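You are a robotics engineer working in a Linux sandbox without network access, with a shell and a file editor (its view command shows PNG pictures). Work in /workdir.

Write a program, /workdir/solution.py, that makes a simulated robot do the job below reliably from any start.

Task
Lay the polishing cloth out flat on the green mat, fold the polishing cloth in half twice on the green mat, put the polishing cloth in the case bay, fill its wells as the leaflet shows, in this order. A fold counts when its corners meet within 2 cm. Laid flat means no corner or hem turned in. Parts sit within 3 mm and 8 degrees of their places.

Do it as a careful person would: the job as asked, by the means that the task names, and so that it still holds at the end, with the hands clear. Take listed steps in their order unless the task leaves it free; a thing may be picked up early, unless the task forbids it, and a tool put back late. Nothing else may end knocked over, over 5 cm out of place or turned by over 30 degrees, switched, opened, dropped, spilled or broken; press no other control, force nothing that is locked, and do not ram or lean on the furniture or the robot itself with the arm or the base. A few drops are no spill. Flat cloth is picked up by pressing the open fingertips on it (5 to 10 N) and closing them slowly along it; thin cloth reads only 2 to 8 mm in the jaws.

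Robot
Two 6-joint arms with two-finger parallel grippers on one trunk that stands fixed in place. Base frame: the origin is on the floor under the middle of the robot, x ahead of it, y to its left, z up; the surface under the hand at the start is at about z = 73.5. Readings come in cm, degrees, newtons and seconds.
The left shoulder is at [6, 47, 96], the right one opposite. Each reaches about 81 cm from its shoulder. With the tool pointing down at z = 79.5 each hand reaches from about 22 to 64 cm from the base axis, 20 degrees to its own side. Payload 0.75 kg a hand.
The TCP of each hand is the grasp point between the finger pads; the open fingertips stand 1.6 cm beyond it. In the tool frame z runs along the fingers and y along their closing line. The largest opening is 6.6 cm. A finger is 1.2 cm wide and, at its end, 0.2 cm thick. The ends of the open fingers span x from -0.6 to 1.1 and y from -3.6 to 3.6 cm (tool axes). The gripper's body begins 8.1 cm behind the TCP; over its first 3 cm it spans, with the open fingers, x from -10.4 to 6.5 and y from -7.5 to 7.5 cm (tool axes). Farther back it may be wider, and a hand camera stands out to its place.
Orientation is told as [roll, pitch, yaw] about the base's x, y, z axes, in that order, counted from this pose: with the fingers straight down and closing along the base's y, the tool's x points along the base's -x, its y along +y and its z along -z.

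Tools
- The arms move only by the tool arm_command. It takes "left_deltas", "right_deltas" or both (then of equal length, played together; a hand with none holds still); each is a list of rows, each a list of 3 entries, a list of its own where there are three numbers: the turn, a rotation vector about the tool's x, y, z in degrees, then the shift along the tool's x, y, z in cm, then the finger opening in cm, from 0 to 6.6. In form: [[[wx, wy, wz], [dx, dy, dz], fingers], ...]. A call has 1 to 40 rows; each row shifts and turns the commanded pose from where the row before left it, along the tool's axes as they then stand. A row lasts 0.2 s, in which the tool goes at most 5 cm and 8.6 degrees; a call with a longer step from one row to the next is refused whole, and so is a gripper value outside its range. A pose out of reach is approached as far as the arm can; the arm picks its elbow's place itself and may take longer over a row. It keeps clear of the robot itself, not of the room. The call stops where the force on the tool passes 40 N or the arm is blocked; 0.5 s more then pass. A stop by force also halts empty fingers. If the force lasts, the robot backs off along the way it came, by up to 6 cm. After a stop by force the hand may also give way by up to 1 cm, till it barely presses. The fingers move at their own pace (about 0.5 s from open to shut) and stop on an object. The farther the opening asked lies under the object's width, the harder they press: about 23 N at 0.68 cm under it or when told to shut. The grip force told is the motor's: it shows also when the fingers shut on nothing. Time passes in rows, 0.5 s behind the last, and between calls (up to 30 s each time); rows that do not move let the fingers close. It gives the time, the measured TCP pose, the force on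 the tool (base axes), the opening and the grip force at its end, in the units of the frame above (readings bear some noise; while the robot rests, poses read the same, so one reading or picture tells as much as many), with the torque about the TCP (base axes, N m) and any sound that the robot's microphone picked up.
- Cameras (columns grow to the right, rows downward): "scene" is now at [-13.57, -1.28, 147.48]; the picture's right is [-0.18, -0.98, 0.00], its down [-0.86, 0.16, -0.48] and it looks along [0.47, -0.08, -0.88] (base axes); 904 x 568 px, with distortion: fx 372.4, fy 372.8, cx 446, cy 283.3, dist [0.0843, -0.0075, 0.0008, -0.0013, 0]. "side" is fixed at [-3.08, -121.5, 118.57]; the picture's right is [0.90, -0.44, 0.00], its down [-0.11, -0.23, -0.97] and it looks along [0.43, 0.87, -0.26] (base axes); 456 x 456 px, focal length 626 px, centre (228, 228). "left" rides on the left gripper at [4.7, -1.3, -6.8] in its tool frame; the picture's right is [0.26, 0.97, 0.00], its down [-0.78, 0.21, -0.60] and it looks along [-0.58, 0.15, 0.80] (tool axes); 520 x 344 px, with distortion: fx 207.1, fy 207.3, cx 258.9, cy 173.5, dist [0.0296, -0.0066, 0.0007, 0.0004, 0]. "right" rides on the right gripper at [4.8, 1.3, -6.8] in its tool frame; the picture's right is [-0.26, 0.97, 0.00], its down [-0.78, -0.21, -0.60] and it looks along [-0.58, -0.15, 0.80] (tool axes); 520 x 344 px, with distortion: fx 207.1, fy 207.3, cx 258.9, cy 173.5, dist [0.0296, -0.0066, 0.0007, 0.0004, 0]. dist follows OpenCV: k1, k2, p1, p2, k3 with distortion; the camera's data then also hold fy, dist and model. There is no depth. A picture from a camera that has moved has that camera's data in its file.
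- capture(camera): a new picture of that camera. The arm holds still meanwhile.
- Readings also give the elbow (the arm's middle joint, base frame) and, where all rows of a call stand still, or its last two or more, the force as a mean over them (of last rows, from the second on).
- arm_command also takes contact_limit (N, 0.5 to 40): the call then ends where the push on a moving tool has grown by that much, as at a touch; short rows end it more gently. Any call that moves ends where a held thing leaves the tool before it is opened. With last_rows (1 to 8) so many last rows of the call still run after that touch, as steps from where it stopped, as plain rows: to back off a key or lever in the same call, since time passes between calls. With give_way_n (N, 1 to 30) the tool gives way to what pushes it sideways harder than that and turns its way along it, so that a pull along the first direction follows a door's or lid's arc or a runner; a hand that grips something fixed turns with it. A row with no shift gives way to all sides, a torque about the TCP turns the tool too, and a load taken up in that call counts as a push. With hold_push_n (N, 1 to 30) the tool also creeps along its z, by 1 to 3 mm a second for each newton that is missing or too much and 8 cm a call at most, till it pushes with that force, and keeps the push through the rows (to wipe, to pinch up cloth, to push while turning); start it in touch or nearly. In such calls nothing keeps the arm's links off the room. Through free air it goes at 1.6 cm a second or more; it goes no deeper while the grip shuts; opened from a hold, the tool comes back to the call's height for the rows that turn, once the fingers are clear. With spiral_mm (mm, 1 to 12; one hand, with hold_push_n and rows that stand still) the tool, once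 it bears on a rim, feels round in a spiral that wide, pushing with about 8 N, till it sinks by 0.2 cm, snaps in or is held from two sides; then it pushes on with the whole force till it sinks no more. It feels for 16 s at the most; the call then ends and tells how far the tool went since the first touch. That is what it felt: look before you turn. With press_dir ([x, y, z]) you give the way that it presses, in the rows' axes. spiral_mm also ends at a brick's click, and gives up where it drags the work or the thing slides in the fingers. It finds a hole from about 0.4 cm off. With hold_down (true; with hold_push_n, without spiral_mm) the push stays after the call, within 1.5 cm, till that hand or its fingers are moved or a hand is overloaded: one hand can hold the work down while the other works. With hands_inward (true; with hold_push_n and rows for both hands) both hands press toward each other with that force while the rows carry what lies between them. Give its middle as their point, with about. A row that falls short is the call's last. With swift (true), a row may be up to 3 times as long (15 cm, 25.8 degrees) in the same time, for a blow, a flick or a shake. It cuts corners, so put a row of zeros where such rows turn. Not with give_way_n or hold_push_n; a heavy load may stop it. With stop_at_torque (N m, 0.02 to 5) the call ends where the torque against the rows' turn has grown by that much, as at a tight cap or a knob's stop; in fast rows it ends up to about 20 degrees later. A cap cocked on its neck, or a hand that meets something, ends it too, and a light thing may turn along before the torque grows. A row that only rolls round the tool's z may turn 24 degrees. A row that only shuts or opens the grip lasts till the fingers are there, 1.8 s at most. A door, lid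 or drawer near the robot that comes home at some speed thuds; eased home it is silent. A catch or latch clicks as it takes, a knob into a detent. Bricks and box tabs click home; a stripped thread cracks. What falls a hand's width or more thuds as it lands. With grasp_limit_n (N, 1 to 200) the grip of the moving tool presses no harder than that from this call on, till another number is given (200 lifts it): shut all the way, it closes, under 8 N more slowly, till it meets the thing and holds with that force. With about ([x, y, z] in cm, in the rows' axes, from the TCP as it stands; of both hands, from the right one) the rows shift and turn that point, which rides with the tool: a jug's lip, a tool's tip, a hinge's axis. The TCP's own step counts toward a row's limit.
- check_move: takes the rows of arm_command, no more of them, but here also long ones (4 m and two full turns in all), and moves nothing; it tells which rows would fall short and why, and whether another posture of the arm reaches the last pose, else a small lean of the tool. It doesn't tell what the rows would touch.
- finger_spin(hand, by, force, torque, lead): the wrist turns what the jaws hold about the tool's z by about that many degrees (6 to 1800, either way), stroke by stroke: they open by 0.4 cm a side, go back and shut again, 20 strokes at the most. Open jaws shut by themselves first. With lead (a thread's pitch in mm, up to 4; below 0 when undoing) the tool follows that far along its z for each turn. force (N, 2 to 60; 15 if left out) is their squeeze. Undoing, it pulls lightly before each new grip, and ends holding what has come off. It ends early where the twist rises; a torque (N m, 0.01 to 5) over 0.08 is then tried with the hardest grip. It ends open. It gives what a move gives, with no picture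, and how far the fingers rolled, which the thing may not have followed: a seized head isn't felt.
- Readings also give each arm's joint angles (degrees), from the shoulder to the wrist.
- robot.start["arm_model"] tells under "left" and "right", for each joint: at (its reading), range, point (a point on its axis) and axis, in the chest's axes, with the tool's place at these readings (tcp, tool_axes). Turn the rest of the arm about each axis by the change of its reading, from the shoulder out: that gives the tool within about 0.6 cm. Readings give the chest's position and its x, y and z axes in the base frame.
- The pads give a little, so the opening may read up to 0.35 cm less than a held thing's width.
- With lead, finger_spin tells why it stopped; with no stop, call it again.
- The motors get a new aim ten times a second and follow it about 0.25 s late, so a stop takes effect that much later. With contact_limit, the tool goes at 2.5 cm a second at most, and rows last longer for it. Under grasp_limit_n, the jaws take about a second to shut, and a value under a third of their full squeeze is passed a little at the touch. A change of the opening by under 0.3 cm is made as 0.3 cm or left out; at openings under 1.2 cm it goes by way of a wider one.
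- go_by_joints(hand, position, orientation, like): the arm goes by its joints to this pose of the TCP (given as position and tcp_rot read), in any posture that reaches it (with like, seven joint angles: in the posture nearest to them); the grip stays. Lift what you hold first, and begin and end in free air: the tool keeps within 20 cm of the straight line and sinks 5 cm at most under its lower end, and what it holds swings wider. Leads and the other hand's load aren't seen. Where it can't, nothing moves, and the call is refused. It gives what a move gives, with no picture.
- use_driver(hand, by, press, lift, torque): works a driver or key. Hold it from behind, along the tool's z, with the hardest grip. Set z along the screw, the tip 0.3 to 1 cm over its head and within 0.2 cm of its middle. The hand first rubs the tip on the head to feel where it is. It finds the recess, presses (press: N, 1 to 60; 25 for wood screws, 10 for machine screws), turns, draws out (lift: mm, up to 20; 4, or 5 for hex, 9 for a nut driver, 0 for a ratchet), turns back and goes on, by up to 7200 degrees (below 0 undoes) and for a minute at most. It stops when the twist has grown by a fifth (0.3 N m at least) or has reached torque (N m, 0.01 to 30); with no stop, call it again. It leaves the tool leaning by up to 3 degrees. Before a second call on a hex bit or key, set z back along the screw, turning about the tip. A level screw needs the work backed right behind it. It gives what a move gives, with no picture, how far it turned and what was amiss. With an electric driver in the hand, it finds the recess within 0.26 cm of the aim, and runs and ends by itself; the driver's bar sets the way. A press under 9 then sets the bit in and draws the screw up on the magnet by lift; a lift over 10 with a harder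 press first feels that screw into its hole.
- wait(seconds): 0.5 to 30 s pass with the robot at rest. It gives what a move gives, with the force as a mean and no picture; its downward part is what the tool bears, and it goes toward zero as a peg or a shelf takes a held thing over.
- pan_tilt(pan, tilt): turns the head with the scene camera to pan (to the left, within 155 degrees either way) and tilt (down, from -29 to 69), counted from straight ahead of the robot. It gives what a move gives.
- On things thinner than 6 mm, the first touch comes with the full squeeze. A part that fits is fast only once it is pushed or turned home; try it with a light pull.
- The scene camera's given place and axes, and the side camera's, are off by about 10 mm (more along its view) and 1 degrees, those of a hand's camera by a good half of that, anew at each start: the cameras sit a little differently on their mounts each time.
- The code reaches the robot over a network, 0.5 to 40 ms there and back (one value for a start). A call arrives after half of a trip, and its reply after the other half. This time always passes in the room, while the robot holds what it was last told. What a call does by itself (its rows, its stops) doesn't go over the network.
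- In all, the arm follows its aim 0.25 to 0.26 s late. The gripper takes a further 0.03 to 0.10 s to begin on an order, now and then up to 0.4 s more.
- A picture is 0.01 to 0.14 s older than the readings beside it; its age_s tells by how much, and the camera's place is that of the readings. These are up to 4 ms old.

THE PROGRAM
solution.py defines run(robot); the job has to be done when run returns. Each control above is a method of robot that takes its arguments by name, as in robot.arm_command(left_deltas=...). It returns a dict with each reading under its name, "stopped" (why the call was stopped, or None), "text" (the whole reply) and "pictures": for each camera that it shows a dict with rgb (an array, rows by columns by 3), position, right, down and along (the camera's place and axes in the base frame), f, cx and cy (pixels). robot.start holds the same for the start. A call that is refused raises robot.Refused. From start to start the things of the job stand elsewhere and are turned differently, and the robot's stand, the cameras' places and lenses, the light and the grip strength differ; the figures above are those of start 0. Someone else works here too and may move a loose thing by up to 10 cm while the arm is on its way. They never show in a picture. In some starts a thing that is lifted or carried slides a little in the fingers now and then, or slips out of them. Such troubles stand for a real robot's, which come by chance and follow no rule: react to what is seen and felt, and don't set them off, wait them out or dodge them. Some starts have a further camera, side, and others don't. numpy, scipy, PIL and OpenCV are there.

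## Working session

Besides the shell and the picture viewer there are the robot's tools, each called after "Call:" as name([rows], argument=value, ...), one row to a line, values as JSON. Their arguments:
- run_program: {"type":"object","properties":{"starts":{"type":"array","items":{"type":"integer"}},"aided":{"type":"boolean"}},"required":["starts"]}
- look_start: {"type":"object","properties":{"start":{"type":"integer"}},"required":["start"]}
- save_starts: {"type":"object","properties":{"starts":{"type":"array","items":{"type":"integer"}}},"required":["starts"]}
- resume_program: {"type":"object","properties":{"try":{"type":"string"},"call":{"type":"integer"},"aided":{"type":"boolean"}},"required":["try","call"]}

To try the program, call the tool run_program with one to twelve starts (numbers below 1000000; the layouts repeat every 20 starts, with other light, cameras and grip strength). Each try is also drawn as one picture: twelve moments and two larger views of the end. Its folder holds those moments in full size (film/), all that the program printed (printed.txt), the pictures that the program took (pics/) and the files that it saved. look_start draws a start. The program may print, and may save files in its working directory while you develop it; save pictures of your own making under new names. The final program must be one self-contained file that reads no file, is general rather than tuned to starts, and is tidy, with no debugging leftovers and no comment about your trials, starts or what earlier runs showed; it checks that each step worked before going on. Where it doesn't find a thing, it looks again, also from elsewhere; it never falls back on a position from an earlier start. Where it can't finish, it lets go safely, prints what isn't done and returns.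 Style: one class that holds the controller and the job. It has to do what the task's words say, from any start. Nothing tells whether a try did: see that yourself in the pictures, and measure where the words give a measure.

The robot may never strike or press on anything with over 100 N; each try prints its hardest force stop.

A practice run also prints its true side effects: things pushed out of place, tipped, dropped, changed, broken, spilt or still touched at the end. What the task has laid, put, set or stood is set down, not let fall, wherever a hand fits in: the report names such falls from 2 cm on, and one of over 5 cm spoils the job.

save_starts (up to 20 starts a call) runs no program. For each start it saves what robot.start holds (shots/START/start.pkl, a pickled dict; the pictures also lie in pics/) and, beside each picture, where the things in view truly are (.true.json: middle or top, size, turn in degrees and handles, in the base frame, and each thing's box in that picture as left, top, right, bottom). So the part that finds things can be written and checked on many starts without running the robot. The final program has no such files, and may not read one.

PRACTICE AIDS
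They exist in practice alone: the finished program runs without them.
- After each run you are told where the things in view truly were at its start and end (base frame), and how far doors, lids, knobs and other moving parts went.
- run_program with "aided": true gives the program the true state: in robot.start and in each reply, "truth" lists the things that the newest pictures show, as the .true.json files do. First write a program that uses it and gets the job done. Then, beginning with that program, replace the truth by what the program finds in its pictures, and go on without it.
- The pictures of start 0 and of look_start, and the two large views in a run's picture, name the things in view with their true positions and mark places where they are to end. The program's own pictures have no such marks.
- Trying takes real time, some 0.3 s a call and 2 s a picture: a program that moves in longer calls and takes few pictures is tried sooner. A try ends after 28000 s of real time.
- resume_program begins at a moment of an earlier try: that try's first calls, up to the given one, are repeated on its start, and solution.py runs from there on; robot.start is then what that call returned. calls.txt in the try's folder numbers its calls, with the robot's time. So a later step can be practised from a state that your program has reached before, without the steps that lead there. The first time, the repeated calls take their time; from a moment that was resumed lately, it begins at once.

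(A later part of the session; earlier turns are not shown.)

Call:
run_program(starts=[620,621,622,624,625,626,628,630,636,638,640,646], aided=true)

```text
start 620: the program ran to its end; ended at 335 s after 275 calls; force stops 0; side effects: none; picture: runs/108_start620/film.png
truly, at the start (base frame, cm): polishing cloth middle [51.6, 38.3, 74.9], its own corners [[55.9, 45.3, 72.0], [48.5, 39.7, 73.6], [42.5, 30.1, 73.6], [62.6, 35.6, 73.6]], 27% lying open; green mat top [51.0, 6.0, 73.7], turned -90.0 degrees; case bay top [56.5, -25.0, 73.9], turned -90.0 degrees; lens spray middle [32.7, -27.9, 77.9], turned 76.0 degrees; dust blower middle [41.3, -27.2, 77.9], turned -83.0 degrees; swab tube middle [33.1, -17.2, 77.3], turned -169.0 degrees; dusting brush middle [42.0, -33.4, 77.1], turned -109.0 degrees; grease pot middle [41.3, -20.6, 75.3], turned 159.0 degrees; colour filter middle [36.6, -38.0, 75.1], turned -121.0 degrees; colour filter middle [49.2, -49.6, 75.1], turned 172.0 degrees; optics care case middle [56.5, -30.0, 74.7], turned -90.0 degrees; narrow copper plate middle [37.0, -49.5, 74.9], turned -90.0 degrees
truly, at the end (base frame, cm): polishing cloth middle [39.7, 6.2, 74.3], its own corners [[46.2, 20.1, 73.8], [47.8, -4.4, 73.8], [47.0, -6.6, 74.3], [43.1, 19.6, 74.0]], 44% lying open; green mat top [51.0, 6.0, 73.7], turned -90.0 degrees; case bay top [56.5, -25.0, 73.9], turned -90.0 degrees; lens spray middle [32.7, -27.9, 77.9], turned 76.0 degrees; dust blower middle [41.3, -27.2, 77.9], turned -83.0 degrees; swab tube middle [33.1, -17.2, 77.3], turned -169.0 degrees; dusting brush middle [42.0, -33.4, 77.1], turned -109.0 degrees; grease pot middle [41.3, -20.6, 75.3], turned 159.0 degrees; colour filter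 middle [36.6, -38.0, 75.1], turned -121.0 degrees; colour filter middle [49.2, -49.6, 75.1], turned 172.0 degrees; narrow copper plate middle [37.0, -49.5, 74.9], turned -90.0 degrees; wide copper plate middle [37.0, -54.5, 74.9], turned -90.0 degrees; plate rest middle [37.0, -58.5, 74.1], turned 0.0 degrees; wide copper plate middle [37.0, -61.3, 74.9], turned -90.0 degrees; narrow copper plate middle [37.0, -66.7, 74.9], turned -90.0 degrees; lower cell frame middle [47.0, -60.0, 74.1], turned -90.0 degrees

start 621: the program ran to its end; ended at 413 s after 328 calls; force stops 1, the hardest at 40 N; side effects: none; picture: runs/108_start621/film.png
truly, at the start (base frame, cm): polishing cloth middle [57.3, 41.9, 75.0], its own corners [[62.3, 47.9, 74.1], [54.1, 44.9, 73.6], [45.7, 33.3, 74.2], [68.7, 41.2, 73.6]], 32% lying open; green mat top [51.0, 16.0, 73.7], turned -90.0 degrees; case bay top [56.5, -15.0, 73.9], turned -90.0 degrees; lens spray middle [42.1, -30.5, 77.9], turned -99.0 degrees; dust blower middle [40.8, -15.4, 77.9], turned -153.0 degrees; swab tube middle [33.8, -9.8, 77.3], turned 54.0 degrees; dusting brush middle [32.0, -18.3, 77.1], turned -76.0 degrees; grease pot middle [38.0, -21.5, 75.3], turned -94.0 degrees; colour filter middle [40.7, -8.1, 75.1], turned 174.0 degrees; colour filter middle [35.4, -27.6, 75.1], turned -119.0 degrees; optics care case middle [56.5, -20.0, 74.7], turned -90.0 degrees; narrow copper plate middle [37.0, -39.5, 74.9], turned -90.0 degrees; wide copper plate middle [37.0, -44.5, 74.9], turned -90.0 degrees; plate rest middle [37.0, -48.5, 74.1], turned 0.0 degrees; wide copper plate middle [37.0, -51.3, 74.9], turned -90.0 degrees; lower cell frame middle [47.0, -50.0, 74.1], turned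 -90.0 degrees
truly, at the end (base frame, cm): polishing cloth middle [49.0, 22.5, 74.5], its own corners [[37.5, 3.7, 74.3], [47.5, 31.0, 74.4], [61.4, 34.7, 73.6], [44.1, 32.2, 73.8]], 41% lying open; green mat top [51.0, 16.0, 73.7], turned -90.0 degrees; case bay top [56.5, -15.0, 73.9], turned -90.0 degrees; lens spray middle [42.1, -30.5, 77.9], turned -99.0 degrees; dust blower middle [40.8, -15.4, 77.9], turned -153.0 degrees; swab tube middle [33.8, -9.8, 77.3], turned 54.0 degrees; dusting brush middle [32.0, -18.3, 77.1], turned -76.0 degrees; grease pot middle [38.0, -21.5, 75.3], turned -94.0 degrees; colour filter middle [40.7, -8.1, 75.1], turned 174.0 degrees; colour filter middle [35.4, -27.6, 75.1], turned -119.0 degrees; wide copper plate middle [37.0, -51.3, 74.9], turned -90.0 degrees; wide copper plate middle [37.0, -44.5, 74.9], turned -90.0 degrees; plate rest middle [37.0, -48.5, 74.1], turned 0.0 degrees; narrow copper plate middle [37.0, -56.7, 74.9], turned -90.0 degrees; narrow copper plate middle [37.0, -39.5, 74.9], turned -90.0 degrees; lower cell frame middle [47.0, -50.0, 74.1], turned -90.0 degrees

start 622: the program ran to its end; ended at 352 s after 287 calls; force stops 0; side effects: none; picture: runs/108_start622/film.png
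truly, at the start (base frame, cm): polishing cloth middle [46.0, 44.3, 74.4], its own corners [[39.6, 51.6, 64.7], [42.0, 45.5, 73.6], [42.3, 31.7, 73.6], [53.0, 46.0, 73.8]], 24% lying open; green mat top [46.0, 11.0, 73.7], turned -90.0 degrees; case bay top [51.5, -20.0, 73.9], turned -90.0 degrees; lens spray middle [27.3, -31.9, 77.9], turned 96.0 degrees; dust blower middle [34.7, -25.3, 77.9], turned -6.0 degrees; swab tube middle [39.6, -44.9, 77.3], turned 174.0 degrees; dusting brush middle [33.4, -31.0, 77.1], turned 92.0 degrees; grease pot middle [27.3, -12.3, 75.3], turned -8.0 degrees; colour filter middle [34.8, -18.8, 75.1], turned -117.0 degrees; colour filter middle [34.9, -37.1, 75.1], turned 33.0 degrees; optics care case middle [51.5, -25.0, 74.7], turned -90.0 degrees; narrow copper plate middle [32.0, -44.5, 74.9], turned -90.0 degrees; wide copper plate middle [32.0, -49.5, 74.9], turned -90.0 degrees; plate rest middle [32.0, -53.5, 74.1], turned 0.0 degrees; leaflet middle [77.0, -18.2, 86.8], turned -90.0 degrees; lower cell frame middle [42.0, -55.0, 74.1], turned -90.0 degrees
truly, at the end (base frame, cm): polishing cloth middle [38.4, 8.4, 74.4], its own corners [[46.8, 19.5, 73.8], [46.3, -1.6, 73.8], [45.7, -3.2, 75.1], [43.9, 21.1, 73.9]], 43% lying open; green mat top [46.0, 11.0, 73.7], turned -90.0 degrees; case bay top [51.5, -20.0, 73.9], turned -90.0 degrees; lens spray middle [27.3, -31.9, 77.9], turned 96.0 degrees; dust blower middle [34.7, -25.3, 77.9], turned -6.0 degrees; swab tube middle [39.6, -44.9, 77.3], turned 174.0 degrees; dusting brush middle [33.4, -31.0, 77.1], turned 92.0 degrees; grease pot middle [27.3, -12.3, 75.3], turned -8.0 degrees; colour filter middle [34.8, -18.8, 75.1], turned -117.0 degrees; colour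 filter middle [34.9, -37.1, 75.1], turned 33.0 degrees; wide copper plate middle [32.0, -49.5, 74.9], turned -90.0 degrees; narrow copper plate middle [32.0, -44.5, 74.9], turned -90.0 degrees; wide copper plate middle [32.0, -56.3, 74.9], turned -90.0 degrees; plate rest middle [32.0, -53.5, 74.1], turned 0.0 degrees; narrow copper plate middle [32.0, -61.7, 74.9], turned -90.0 degrees; lower cell frame middle [42.0, -55.0, 74.1], turned -90.0 degrees

start 624: the program ran to its end; ended at 339 s after 280 calls; force stops 1, the hardest at 40 N; side effects: none; picture: runs/108_start624/film.png
truly, at the start (base frame, cm): polishing cloth middle [50.1, 27.2, 75.3], its own corners [[50.8, 34.2, 73.6], [46.3, 26.8, 73.6], [49.2, 13.9, 73.8], [59.5, 32.4, 73.6]], 26% lying open; green mat top [51.0, 1.0, 73.7], turned -90.0 degrees; case bay top [56.5, -30.0, 73.9], turned -90.0 degrees; lens spray middle [31.9, -44.8, 77.9], turned -91.0 degrees; dust blower middle [39.4, -31.6, 77.9], turned 161.0 degrees; swab tube middle [41.1, -40.1, 77.3], turned 78.0 degrees; dusting brush middle [38.8, -25.9, 77.1], turned -176.0 degrees; grease pot middle [33.8, -20.1, 75.3], turned -129.0 degrees; colour filter middle [33.2, -39.1, 75.1], turned -27.0 degrees; colour filter middle [32.5, -31.4, 75.1], turned -113.0 degrees; optics care case middle [56.5, -35.0, 74.7], turned -90.0 degrees; narrow copper plate middle [37.0, -54.5, 74.9], turned -90.0 degrees; leaflet middle [79.9, -35.2, 86.8], turned -96.0 degrees; wide copper plate middle [37.0, -59.5, 74.9], turned -90.0 degrees; plate rest middle [37.0, -63.5, 74.1], turned 0.0 degrees; lower cell frame middle [47.0, -65.0, 74.1], turned -90.0 degrees
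truly, at the end (base frame, cm): polishing cloth middle [39.9, 4.4, 74.5], its own corners [[46.9, 15.6, 73.8], [47.8, -6.8, 73.8], [47.7, -7.2, 74.6], [45.6, 17.2, 73.8]], 42% lying open; green mat top [51.0, 1.0, 73.7], turned -90.0 degrees; case bay top [56.5, -30.0, 73.9], turned -90.0 degrees; lens spray middle [31.9, -44.8, 77.9], turned -91.0 degrees; dust blower middle [39.4, -31.6, 77.9], turned 161.0 degrees; swab tube middle [41.1, -40.1, 77.3], turned 78.0 degrees; dusting brush middle [38.8, -25.9, 77.1], turned -176.0 degrees; grease pot middle [33.8, -20.1, 75.3], turned -129.0 degrees; colour filter middle [33.2, -39.1, 75.1], turned -27.0 degrees; colour filter middle [32.5, -31.4, 75.1], turned -113.0 degrees; narrow copper plate middle [37.0, -54.5, 74.9], turned -90.0 degrees; wide copper plate middle [37.0, -59.5, 74.9], turned -90.0 degrees; plate rest middle [37.0, -63.5, 74.1], turned 0.0 degrees; wide copper plate middle [37.0, -66.3, 74.9], turned -90.0 degrees; narrow copper plate middle [37.0, -71.7, 74.9], turned -90.0 degrees; lower cell frame middle [47.0, -65.0, 74.1], turned -90.0 degrees

start 625: the program ran to its end; ended at 395 s after 318 calls; force stops 3, the hardest at 40 N; side effects: none; picture: runs/108_start625/film.png
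truly, at the start (base frame, cm): polishing cloth middle [56.5, 47.8, 74.9], its own corners [[56.3, 56.7, 71.7], [51.7, 49.4, 73.6], [50.8, 36.8, 73.6], [62.8, 47.9, 73.6]], 28% lying open; green mat top [56.0, 16.0, 73.7], turned -90.0 degrees; case bay top [61.5, -15.0, 73.9], turned -90.0 degrees; lens spray middle [44.5, -11.1, 77.9], turned 142.0 degrees; dust blower middle [38.8, -13.1, 77.9], turned -10.0 degrees; swab tube middle [43.3, -22.1, 77.3], turned 38.0 degrees; dusting brush middle [48.4, -39.2, 77.1], turned 141.0 degrees; grease pot middle [37.8, -19.6, 75.3], turned -93.0 degrees; colour filter middle [46.4, -27.6, 75.1], turned 33.0 degrees; colour filter middle [37.2, -29.1, 75.1], turned -14.0 degrees; optics care case middle [61.5, -20.0, 74.7], turned -90.0 degrees; narrow copper plate middle [42.0, -39.5, 74.9], turned -90.0 degrees; wide copper plate middle [42.0, -44.5, 74.9], turned -90.0 degrees; plate rest middle [42.0, -48.5, 74.1], turned 0.0 degrees; wide copper plate middle [42.0, -51.3, 74.9], turned -90.0 degrees; lower cell frame middle [52.0, -50.0, 74.1], turned -90.0 degrees
truly, at the end (base frame, cm): polishing cloth middle [54.5, 15.1, 73.8], its own corners [[40.0, 30.2, 74.2], [39.5, 0.7, 73.8], [69.0, 1.0, 74.5], [69.6, 29.9, 73.8]], 98% lying open; green mat top [56.0, 16.0, 73.7], turned -90.0 degrees; case bay top [61.5, -15.0, 73.9], turned -90.0 degrees; lens spray middle [44.5, -11.1, 77.9], turned 142.0 degrees; dust blower middle [38.8, -13.1, 77.9], turned -10.0 degrees; swab tube middle [43.3, -22.1, 77.3], turned 38.0 degrees; dusting brush middle [48.4, -39.2, 77.1], turned 141.0 degrees; grease pot middle [37.8, -19.6, 75.3], turned -93.0 degrees; colour filter middle [46.4, -27.6, 75.1], turned 33.0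 degrees; colour filter middle [37.2, -29.1, 75.1], turned -14.0 degrees; wide copper plate middle [42.0, -44.5, 74.9], turned -90.0 degrees; wide copper plate middle [42.0, -51.3, 74.9], turned -90.0 degrees; narrow copper plate middle [42.0, -39.5, 74.9], turned -90.0 degrees; plate rest middle [42.0, -48.5, 74.1], turned 0.0 degrees; narrow copper plate middle [42.0, -56.7, 74.9], turned -90.0 degrees; lower cell frame middle [52.0, -50.0, 74.1], turned -90.0 degrees

start 626: the program ran to its end; ended at 368 s after 312 calls; force stops 0; side effects: none; picture: runs/108_start626/film.png
truly, at the start (base frame, cm): polishing cloth middle [48.8, 33.4, 75.1], its own corners [[54.1, 39.4, 74.1], [46.3, 36.4, 73.6], [38.2, 24.5, 73.8], [60.5, 33.7, 73.6]], 31% lying open; green mat top [46.0, 6.0, 73.7], turned -90.0 degrees; case bay top [51.5, -25.0, 73.9], turned -90.0 degrees; lens spray middle [27.2, -37.0, 77.9], turned 3.0 degrees; dust blower middle [35.7, -38.6, 77.9], turned -172.0 degrees; swab tube middle [27.4, -18.0, 77.3], turned 63.0 degrees; dusting brush middle [33.2, -16.8, 77.1], turned 59.0 degrees; grease pot middle [36.1, -29.6, 75.3], turned 61.0 degrees; colour filter middle [42.9, -48.6, 75.1], turned 167.0 degrees; colour filter middle [29.4, -22.8, 75.1], turned -178.0 degrees; optics care case middle [51.5, -30.0, 74.7], turned -90.0 degrees; narrow copper plate middle [32.0, -49.5, 74.9], turned -90.0 degrees
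truly, at the end (base frame, cm): polishing cloth middle [37.7, 6.7, 74.3], its own corners [[46.6, 16.9, 73.8], [44.0, -6.3, 73.8], [43.3, -6.3, 73.9], [42.3, 20.4, 73.8]], 44% lying open; green mat top [46.0, 6.0, 73.7], turned -90.0 degrees; case bay top [51.5, -25.0, 73.9], turned -90.0 degrees; lens spray middle [27.2, -37.0, 77.9], turned 3.0 degrees; dust blower middle [35.7, -38.6, 77.9], turned -172.0 degrees; swab tube middle [27.4, -18.0, 77.3], turned 63.0 degrees; dusting brush middle [33.2, -16.8, 77.1], turned 59.0 degrees; grease pot middle [36.1, -29.6, 75.3], turned 61.0 degrees; colour filter middle [42.9, -48.6, 75.1], turned 167.0 degrees; colour filter middle [29.4, -22.8, 75.1], turned -178.0 degrees; narrow copper plate middle [32.0, -49.5, 74.9], turned -90.0 degrees; wide copper plate middle [32.0, -54.5, 74.9], turned -90.0 degrees; plate rest middle [32.0, -58.5, 74.1], turned 0.0 degrees; wide copper plate middle [32.0, -61.3, 74.9], turned -90.0 degrees; narrow copper plate middle [32.0, -66.7, 74.9], turned -90.0 degrees; lower cell frame middle [42.0, -60.0, 74.1], turned -90.0 degrees

start 628: the program ran to its end; ended at 316 s after 268 calls; force stops 0; side effects: none; picture: runs/108_start628/film.png
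truly, at the start (base frame, cm): polishing cloth middle [43.4, 29.1, 75.1], its own corners [[48.3, 34.5, 74.0], [40.3, 31.5, 73.6], [32.0, 21.0, 73.6], [55.7, 27.6, 73.6]], 31% lying open; green mat top [46.0, 1.0, 73.7], turned -90.0 degrees; case bay top [51.5, -30.0, 73.9], turned -90.0 degrees; lens spray middle [36.2, -36.2, 77.9], turned -44.0 degrees; dust blower middle [35.5, -45.2, 77.9], turned -137.0 degrees; swab tube middle [37.6, -53.6, 77.3], turned 157.0 degrees; dusting brush middle [30.1, -23.6, 77.1], turned -164.0 degrees; grease pot middle [35.0, -22.9, 75.3], turned 93.0 degrees; colour filter middle [29.4, -41.4, 75.1], turned 104.0 degrees; colour filter middle [33.7, -29.1, 75.1], turned -3.0 degrees; optics care case middle [51.5, -35.0, 74.7], turned -90.0 degrees; narrow copper plate middle [32.0, -54.5, 74.9], turned -90.0 degrees
truly, at the end (base frame, cm): polishing cloth middle [41.0, 4.6, 74.2], its own corners [[48.3, 16.3, 73.8], [48.9, -6.0, 73.8], [49.1, -6.7, 74.2], [46.7, 18.6, 74.2]], 44% lying open; green mat top [46.0, 1.0, 73.7], turned -90.0 degrees; case bay top [51.5, -30.0, 73.9], turned -90.0 degrees; lens spray middle [36.2, -36.2, 77.9], turned -44.0 degrees; dust blower middle [35.5, -45.2, 77.9], turned -137.0 degrees; swab tube middle [37.6, -53.6, 77.3], turned 157.0 degrees; dusting brush middle [30.1, -23.6, 77.1], turned -164.0 degrees; grease pot middle [35.0, -22.9, 75.3], turned 93.0 degrees; colour filter middle [29.4, -41.4, 75.1], turned 104.0 degrees; colour filter middle [33.7, -29.1, 75.1], turned -3.0 degrees; narrow copper plate middle [32.0, -54.5, 74.9], turned -90.0 degrees; wide copper plate middle [32.0, -59.5, 74.9], turned -90.0 degrees; plate rest middle [32.0, -63.5, 74.1], turned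 0.0 degrees; wide copper plate middle [32.0, -66.3, 74.9], turned -90.0 degrees; narrow copper plate middle [32.0, -71.7, 74.9], turned -90.0 degrees; lower cell frame middle [42.0, -65.0, 74.1], turned -90.0 degrees

start 630: the program ran to its end; ended at 314 s after 263 calls; force stops 0; side effects: none; picture: runs/108_start630/film.png
truly, at the start (base frame, cm): polishing cloth middle [52.9, 33.4, 75.2], its own corners [[55.8, 40.5, 74.0], [49.8, 33.8, 73.6], [48.8, 22.7, 73.8], [61.7, 35.8, 73.6]], 23% lying open; green mat top [46.0, 11.0, 73.7], turned -90.0 degrees; case bay top [51.5, -20.0, 73.9], turned -90.0 degrees; lens spray middle [38.0, -10.2, 77.9], turned 1.0 degrees; dust blower middle [35.4, -16.2, 77.9], turned -95.0 degrees; swab tube middle [35.5, -36.8, 77.3], turned -8.0 degrees; dusting brush middle [28.3, -29.5, 77.1], turned -26.0 degrees; grease pot middle [29.6, -22.3, 75.3], turned -70.0 degrees; colour filter middle [34.3, -31.9, 75.1], turned 98.0 degrees; colour filter middle [28.8, -14.8, 75.1], turned 86.0 degrees; optics care case middle [51.5, -25.0, 74.7], turned -90.0 degrees; narrow copper plate middle [32.0, -44.5, 74.9], turned -90.0 degrees; wide copper plate middle [32.0, -49.5, 74.9], turned -90.0 degrees
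truly, at the end (base frame, cm): polishing cloth middle [35.9, 9.4, 74.3], its own corners [[43.4, 22.7, 73.8], [42.7, -0.9, 73.8], [40.8, -5.3, 74.3], [42.1, 22.9, 74.4]], 43% lying open; green mat top [46.0, 11.0, 73.7], turned -90.0 degrees; case bay top [51.5, -20.0, 73.9], turned -90.0 degrees; lens spray middle [38.0, -10.2, 77.9], turned 1.0 degrees; dust blower middle [35.4, -16.2, 77.9], turned -95.0 degrees; swab tube middle [35.5, -36.8, 77.3], turned -8.0 degrees; dusting brush middle [28.3, -29.5, 77.1], turned -26.0 degrees; grease pot middle [29.6, -22.3, 75.3], turned -70.0 degrees; colour filter middle [34.3, -31.9, 75.1], turned 98.0 degrees; colour filter middle [28.8, -14.8, 75.1], turned 86.0 degrees; narrow copper plate middle [32.0, -44.5, 74.9], turned -90.0 degrees; wide copper plate middle [32.0, -49.5, 74.9], turned -90.0 degrees; wide copper plate middle [32.0, -56.3, 74.9], turned -90.0 degrees; plate rest middle [32.0, -53.5, 74.1], turned 0.0 degrees; narrow copper plate middle [32.0, -61.7, 74.9], turned -90.0 degrees; lower cell frame middle [42.0, -55.0, 74.1], turned -90.0 degrees

start 636: the program ran to its end; ended at 353 s after 279 calls; force stops 1, the hardest at 40 N; side effects: none; picture: runs/108_start636/film.png
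truly, at the start (base frame, cm): polishing cloth middle [53.9, 31.5, 75.1], its own corners [[58.1, 37.3, 74.4], [50.8, 34.1, 73.6], [44.6, 22.0, 73.8], [65.3, 31.5, 73.6]], 29% lying open; green mat top [51.0, 6.0, 73.7], turned -90.0 degrees; case bay top [56.5, -25.0, 73.9], turned -90.0 degrees; lens spray middle [40.6, -23.8, 77.9], turned 167.0 degrees; dust blower middle [41.1, -33.0, 77.9], turned -13.0 degrees; swab tube middle [41.8, -40.3, 77.3], turned -88.0 degrees; dusting brush middle [33.5, -27.0, 77.1], turned 90.0 degrees; grease pot middle [31.8, -33.6, 75.3], turned 25.0 degrees; colour filter middle [59.1, -48.8, 75.1], turned -75.0 degrees; colour filter middle [41.3, -15.7, 75.1], turned 53.0 degrees; optics care case middle [56.5, -30.0, 74.7], turned -90.0 degrees; narrow copper plate middle [37.0, -49.5, 74.9], turned -90.0 degrees; wide copper plate middle [37.0, -54.5, 74.9], turned -90.0 degrees; plate rest middle [37.0, -58.5, 74.1], turned 0.0 degrees; lower cell frame middle [47.0, -60.0, 74.1], turned -90.0 degrees; wide copper plate middle [37.0, -61.3, 74.9], turned -90.0 degrees
truly, at the end (base frame, cm): polishing cloth middle [39.8, 7.0, 74.4], its own corners [[48.2, 18.1, 73.8], [46.5, -5.1, 73.8], [47.3, -4.2, 74.1], [44.9, 19.7, 73.8]], 43% lying open; green mat top [51.0, 6.0, 73.7], turned -90.0 degrees; case bay top [56.5, -25.0, 73.9], turned -90.0 degrees; lens spray middle [40.6, -23.8, 77.9], turned 167.0 degrees; dust blower middle [41.1, -33.0, 77.9], turned -13.0 degrees; swab tube middle [41.8, -40.3, 77.3], turned -88.0 degrees; dusting brush middle [33.5, -27.0, 77.1], turned 90.0 degrees; grease pot middle [31.8, -33.6, 75.3], turned 25.0 degrees; colour filter middle [59.1, -48.8, 75.1], turned -75.0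 degrees; colour filter middle [41.3, -15.7, 75.1], turned 53.0 degrees; narrow copper plate middle [37.0, -49.5, 74.9], turned -90.0 degrees; wide copper plate middle [37.0, -54.5, 74.9], turned -90.0 degrees; plate rest middle [37.0, -58.5, 74.1], turned 0.0 degrees; wide copper plate middle [37.0, -61.3, 74.9], turned -90.0 degrees; narrow copper plate middle [37.0, -66.7, 74.9], turned -90.0 degrees; lower cell frame middle [47.0, -60.0, 74.1], turned -90.0 degrees

start 638: the program ran to its end; ended at 340 s after 268 calls; force stops 1, the hardest at 40 N; side effects: none; picture: runs/108_start638/film.png
truly, at the start (base frame, cm): polishing cloth middle [54.7, 29.1, 75.2], its own corners [[58.3, 35.4, 74.8], [51.5, 30.9, 73.6], [46.8, 17.5, 73.8], [65.4, 31.7, 73.6]], 29% lying open; green mat top [51.0, 1.0, 73.7], turned -90.0 degrees; case bay top [56.5, -30.0, 73.9], turned -90.0 degrees; lens spray middle [42.5, -37.4, 77.9], turned -29.0 degrees; dust blower middle [39.7, -30.0, 77.9], turned 77.0 degrees; swab tube middle [30.9, -32.7, 77.3], turned 176.0 degrees; dusting brush middle [33.3, -27.2, 77.1], turned 138.0 degrees; grease pot middle [33.4, -38.2, 75.3], turned -158.0 degrees; colour filter middle [34.7, -45.6, 75.1], turned -137.0 degrees; colour filter middle [37.0, -22.0, 75.1], turned 104.0 degrees; optics care case middle [56.5, -35.0, 74.7], turned -90.0 degrees; narrow copper plate middle [37.0, -54.5, 74.9], turned -90.0 degrees
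truly, at the end (base frame, cm): polishing cloth middle [40.6, 3.9, 74.4], its own corners [[48.4, 15.5, 73.8], [48.0, -6.6, 73.8], [48.0, -8.0, 74.4], [46.0, 16.2, 74.7]], 42% lying open; green mat top [51.0, 1.0, 73.7], turned -90.0 degrees; case bay top [56.5, -30.0, 73.9], turned -90.0 degrees; lens spray middle [42.5, -37.4, 77.9], turned -29.0 degrees; dust blower middle [39.7, -30.0, 77.9], turned 77.0 degrees; swab tube middle [30.9, -32.7, 77.3], turned 176.0 degrees; dusting brush middle [33.3, -27.2, 77.1], turned 138.0 degrees; grease pot middle [33.4, -38.2, 75.3], turned -158.0 degrees; colour filter middle [34.7, -45.6, 75.1], turned -137.0 degrees; colour filter middle [37.0, -22.0, 75.1], turned 104.0 degrees; narrow copper plate middle [37.0, -54.5, 74.9], turned -90.0 degrees; wide copper plate middle [37.0, -59.5, 74.9], turned -90.0 degrees; plate rest middle [37.0, -63.5, 74.1], turned 0.0 degrees; wide copper plate middle [37.0, -66.3, 74.9], turned -90.0 degrees; narrow copper plate middle [37.0, -71.7, 74.9], turned -90.0 degrees; lower cell frame middle [47.0, -65.0, 74.1], turned -90.0 degrees

start 640: the program ran to its end; ended at 329 s after 272 calls; force stops 1, the hardest at 40 N; side effects: none; picture: runs/108_start640/film.png
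truly, at the start (base frame, cm): polishing cloth middle [51.6, 38.3, 74.9], its own corners [[55.9, 45.3, 72.0], [48.5, 39.7, 73.6], [42.5, 30.1, 73.6], [62.6, 35.6, 73.6]], 27% lying open; green mat top [51.0, 6.0, 73.7], turned -90.0 degrees; case bay top [56.5, -25.0, 73.9], turned -90.0 degrees; lens spray middle [32.7, -27.9, 77.9], turned 76.0 degrees; dust blower middle [41.3, -27.2, 77.9], turned -83.0 degrees; swab tube middle [33.1, -17.2, 77.3], turned -169.0 degrees; dusting brush middle [42.0, -33.4, 77.1], turned -109.0 degrees; grease pot middle [41.3, -20.6, 75.3], turned 159.0 degrees; colour filter middle [36.6, -38.0, 75.1], turned -121.0 degrees; colour filter middle [49.2, -49.6, 75.1], turned 172.0 degrees; optics care case middle [56.5, -30.0, 74.7], turned -90.0 degrees; narrow copper plate middle [37.0, -49.5, 74.9], turned -90.0 degrees; wide copper plate middle [37.0, -54.5, 74.9], turned -90.0 degrees
truly, at the end (base frame, cm): polishing cloth middle [39.6, 6.4, 74.5], its own corners [[47.7, 17.9, 73.8], [46.9, -4.4, 73.8], [45.9, -6.4, 74.7], [45.1, 19.2, 74.0]], 42% lying open; green mat top [51.0, 6.0, 73.7], turned -90.0 degrees; case bay top [56.5, -25.0, 73.9], turned -90.0 degrees; lens spray middle [32.7, -27.9, 77.9], turned 76.0 degrees; dust blower middle [41.3, -27.2, 77.9], turned -83.0 degrees; swab tube middle [33.1, -17.2, 77.3], turned -169.0 degrees; dusting brush middle [42.0, -33.4, 77.1], turned -109.0 degrees; grease pot middle [41.3, -20.6, 75.3], turned 159.0 degrees; colour filter middle [36.6, -38.0, 75.1], turned -121.0 degrees; colour filter middle [49.2, -49.6, 75.1], turned 172.0 degrees; narrow copper plate middle [37.0, -49.5, 74.9], turned -90.0 degrees; wide copper plate middle [37.0, -54.5, 74.9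], turned -90.0 degrees; plate rest middle [37.0, -58.5, 74.1], turned 0.0 degrees; wide copper plate middle [37.0, -61.3, 74.9], turned -90.0 degrees; narrow copper plate middle [37.0, -66.7, 74.9], turned -90.0 degrees; lower cell frame middle [47.0, -60.0, 74.1], turned -90.0 degrees

start 646: the program ran to its end; ended at 332 s after 273 calls; force stops 0; side effects: none; picture: runs/108_start646/film.png
truly, at the start (base frame, cm): polishing cloth middle [48.9, 33.3, 75.1], its own corners [[54.1, 39.4, 74.1], [46.3, 36.4, 73.6], [38.2, 24.5, 73.8], [60.5, 33.7, 73.6]], 31% lying open; green mat top [46.0, 6.0, 73.7], turned -90.0 degrees; case bay top [51.5, -25.0, 73.9], turned -90.0 degrees; lens spray middle [27.2, -37.1, 77.9], turned 3.0 degrees; dust blower middle [35.7, -38.6, 77.9], turned -172.0 degrees; swab tube middle [27.4, -18.0, 77.3], turned 63.0 degrees; dusting brush middle [33.2, -16.8, 77.1], turned 59.0 degrees; grease pot middle [36.1, -29.6, 75.3], turned 61.0 degrees; colour filter middle [42.8, -48.6, 75.1], turned 167.0 degrees; colour filter middle [29.3, -22.8, 75.1], turned -178.0 degrees; optics care case middle [51.5, -30.0, 74.7], turned -90.0 degrees; narrow copper plate middle [32.0, -49.5, 74.9], turned -90.0 degrees
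truly, at the end (base frame, cm): polishing cloth middle [38.1, 6.8, 74.4], its own corners [[46.6, 17.3, 73.8], [45.7, -2.9, 73.8], [46.0, -4.6, 73.8], [43.8, 18.9, 73.9]], 43% lying open; green mat top [46.0, 6.0, 73.7], turned -90.0 degrees; case bay top [51.5, -25.0, 73.9], turned -90.0 degrees; lens spray middle [27.2, -37.1, 77.9], turned 3.0 degrees; dust blower middle [35.7, -38.6, 77.9], turned -172.0 degrees; swab tube middle [27.4, -18.0, 77.3], turned 63.0 degrees; dusting brush middle [33.2, -16.8, 77.1], turned 59.0 degrees; grease pot middle [36.1, -29.6, 75.3], turned 61.0 degrees; colour filter middle [42.8, -48.6, 75.1], turned 167.0 degrees; colour filter middle [29.3, -22.8, 75.1], turned -178.0 degrees; narrow copper plate middle [32.0, -49.5, 74.9], turned -90.0 degrees; wide copper plate middle [32.0, -54.5, 74.9], turned -90.0 degrees; plate rest middle [32.0, -58.5, 74.1], turned 0.0 degrees; wide copper plate middle [32.0, -61.3, 74.9], turned -90.0 degrees; narrow copper plate middle [32.0, -66.7, 74.9], turned -90.0 degrees; lower cell frame middle [42.0, -60.0, 74.1], turned -90.0 degrees
```

```bash
cd /workdir; grep -h '^R T' runs/108*/log.txt | cut -c1-260; ls runs | tail -15
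```

```text
R T sh+0 open 4.3 in 0.5 slow 0 OP 0.27 | nopen 5.2 OP 0.33 | bare 1.7 farin 0.44 nearin 0.64 lat -0.17 0.02 F 14 14 ln 26 
R T sh-1 open 5.2 in 0.1 slow 0 OP 0.90 | nopen 4.3 OP 0.18 | bare 1.5 farin -0.00 nearin 0.80 lat 0.09 -0.04 F 14 15 ln 38 
R T sh+1 open 3.7 in 0.5 slow 1 OP 0.00 | nopen 3.7 OP 0.24 | bare 0.2 farin 0.44 nearin 0.59 lat 0.07 0.01 F 17 16 ln 34 
R T sh+0 open 5.2 in 0.5 slow 1 OP 0.26 | nopen 3.7 OP 0.00 | bare 1.7 farin 0.51 nearin 0.49 lat -0.04 -0.01 F 15 15 ln 26 
R T sh-1 open 3.7 in 0.1 slow 1 OP 0.24 | nopen 5.2 OP 0.31 | bare 2.4 farin -0.01 nearin 0.58 lat -0.07 0.04 F 15 18 ln 26 
R T sh+1 open 4.3 in 0.5 slow 0 OP 0.26 | nopen 4.3 OP 0.24 | bare 2.2 farin 0.52 nearin 0.88 lat 0.07 -0.01 F 16 15 ln 42 
R T sh+0 open 3.7 in 0.1 slow 0 OP 0.18 | nopen 5.2 OP 0.29 | bare 1.4 farin -0.04 nearin 0.57 lat -0.13 -0.06 F 16 16 ln 30 
R T sh-1 open 4.3 in 0.5 slow 0 OP 0.18 | nopen 4.3 OP 0.00 | bare 2.2 farin 0.28 nearin -1.33 lat -0.07 -0.18 F 14 19 ln 42 
R T sh+1 open 5.2 in 0.1 slow 1 OP 0.26 | nopen 3.7 OP 0.26 | bare 2.5 farin 0.28 nearin 0.65 lat -0.08 -0.02 F 15 15 ln 26 
R T sh+0 open 4.3 in 0.1 slow 1 OP 0.20 | nopen 3.7 OP 0.28 | bare 1.7 farin 0.08 nearin 0.50 lat -0.06 0.08 F 16 17 ln 26 
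R T sh-1 open 5.2 in 0.5 slow 1 OP 0.24 | nopen 5.2 OP 0.31 | bare 0.2 farin 0.30 nearin 0.67 lat 0.04 -0.13 F 16 19 ln 38 
R T sh+1 open 3.7 in 0.1 slow 0 OP 0.25 | nopen 4.3 OP 0.22 | bare 2.3 farin 0.21 nearin 0.57 lat 0.06 0.07 F 18 15 ln 28 
R T sh+0 open 5.2 in 0.1 slow 0 OP 0.81 | nopen 4.3 OP 0.21 | bare 1.3 farin -0.07 nearin 0.55 lat -0.04 0.18 F 16 16 ln 26 
R T sh-1 open 3.7 in 0.5 slow 0 OP 0.29 | nopen 3.7 OP 0.00 | bare 2.1 farin 0.23 nearin -0.02 lat -0.03 0.06 F 17 14 ln 42 
R T sh+1 open 4.3 in 0.1 slow 1 OP 0.20 | nopen 5.2 OP 0.29 | bare 2.1 farin -0.06 nearin 0.55 lat 0.00 -0.02 F 15 17 ln 28 
R T sh+0 open 3.7 in 0.5 slow 1 OP 0.19 | nopen 3.7 OP 0.19 | bare 2.0 farin 0.64 nearin 0.76 lat 0.06 0.05 F 17 13 ln 26 
R T sh-1 open 4.3 in 0.1 slow 1 OP 0.16 | nopen 5.2 OP 0.31 | bare 1.5 farin 0.20 nearin 0.71 lat 0.03 0.09 F 16 15 ln 26 
R T sh+1 open 5.2 in 0.5 slow 0 OP 0.21 | nopen 4.3 OP 0.00 | bare 2.9 farin 0.67 nearin 0.63 lat -0.05 0.11 F 17 2 ln 38 
R T sh+0 open 3.7 in 0.1 slow 0 OP 0.24 | nopen 4.3 OP 0.27 | bare 1.9 farin 0.22 nearin 0.70 lat -0.00 0.18 F 19 14 ln 26 
R T sh-1 open 4.3 in 0.5 slow 0 OP 0.00 | nopen 3.7 OP 0.20 | bare 0.2 farin 0.52 nearin 0.62 lat -0.17 -0.02 F 14 13 ln 38 
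R T sh+1 open 5.2 in 0.1 slow 1 OP 0.24 | nopen 5.2 OP 0.24 | bare 2.9 farin 0.14 nearin 0.67 lat 0.07 -0.11 F 15 17 ln 36 
R T sh+0 open 4.3 in 0.1 slow 1 OP 0.16 | nopen 5.2 OP 0.22 | bare 1.0 farin 0.21 nearin 0.61 lat 0.13 0.13 F 14 16 ln 30 
R T sh-1 open 5.2 in 0.5 slow 1 OP 0.22 | nopen 4.3 OP 0.00 | bare 2.6 farin 0.38 nearin -0.75 lat -0.18 -0.13 F 14 18 ln 42 STOP
R T sh+1 open 3.7 in 0.1 slow 0 OP 0.26 | nopen 3.7 OP 0.19 | bare 2.3 farin -0.09 nearin 0.55 lat -0.04 -0.13 F 16 16 ln 36 
R T sh+0 open 5.2 in 0.1 slow 0 OP 0.16 | nopen 3.7 OP 0.27 | bare 1.7 farin 0.48 nearin 0.59 lat -0.27 0.28 F 14 17 ln 26 
R T sh-1 open 3.7 in 0.5 slow 0 OP 0.24 | nopen 5.2 OP 0.22 | bare 2.7 farin 0.61 nearin 0.54 lat -0.11 0.20 F 13 18 ln 38 
R T sh+1 open 4.3 in 0.1 slow 1 OP 0.22 | nopen 4.3 OP 0.27 | bare 2.8 farin 0.17 nearin 0.67 lat 0.08 0.09 F 19 12 ln 36 
R T sh+0 open 5.2 in 0.5 slow 1 OP 0.15 | nopen 4.3 OP 0.00 | bare 1.6 farin 0.47 nearin 0.23 lat -0.23 0.14 F 16 12 ln 26 
R T sh-1 open 3.7 in 0.1 slow 1 OP 0.19 | nopen 3.7 OP 0.00 | bare 2.2 farin 0.19 nearin 0.50 lat 0.17 0.16 F 14 14 ln 30 
R T sh+1 open 4.3 in 0.5 slow 0 OP 0.24 | nopen 5.2 OP 0.26 | bare 2.9 farin 0.60 nearin 0.75 lat -0.06 0.01 F 15 14 ln 30 
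107_start614
107_start617
107_start618
108_start620
108_start621
108_start622
108_start624
108_start625
108_start626
108_start628
108_start630
108_start636
108_start638
108_start640
108_start646
```

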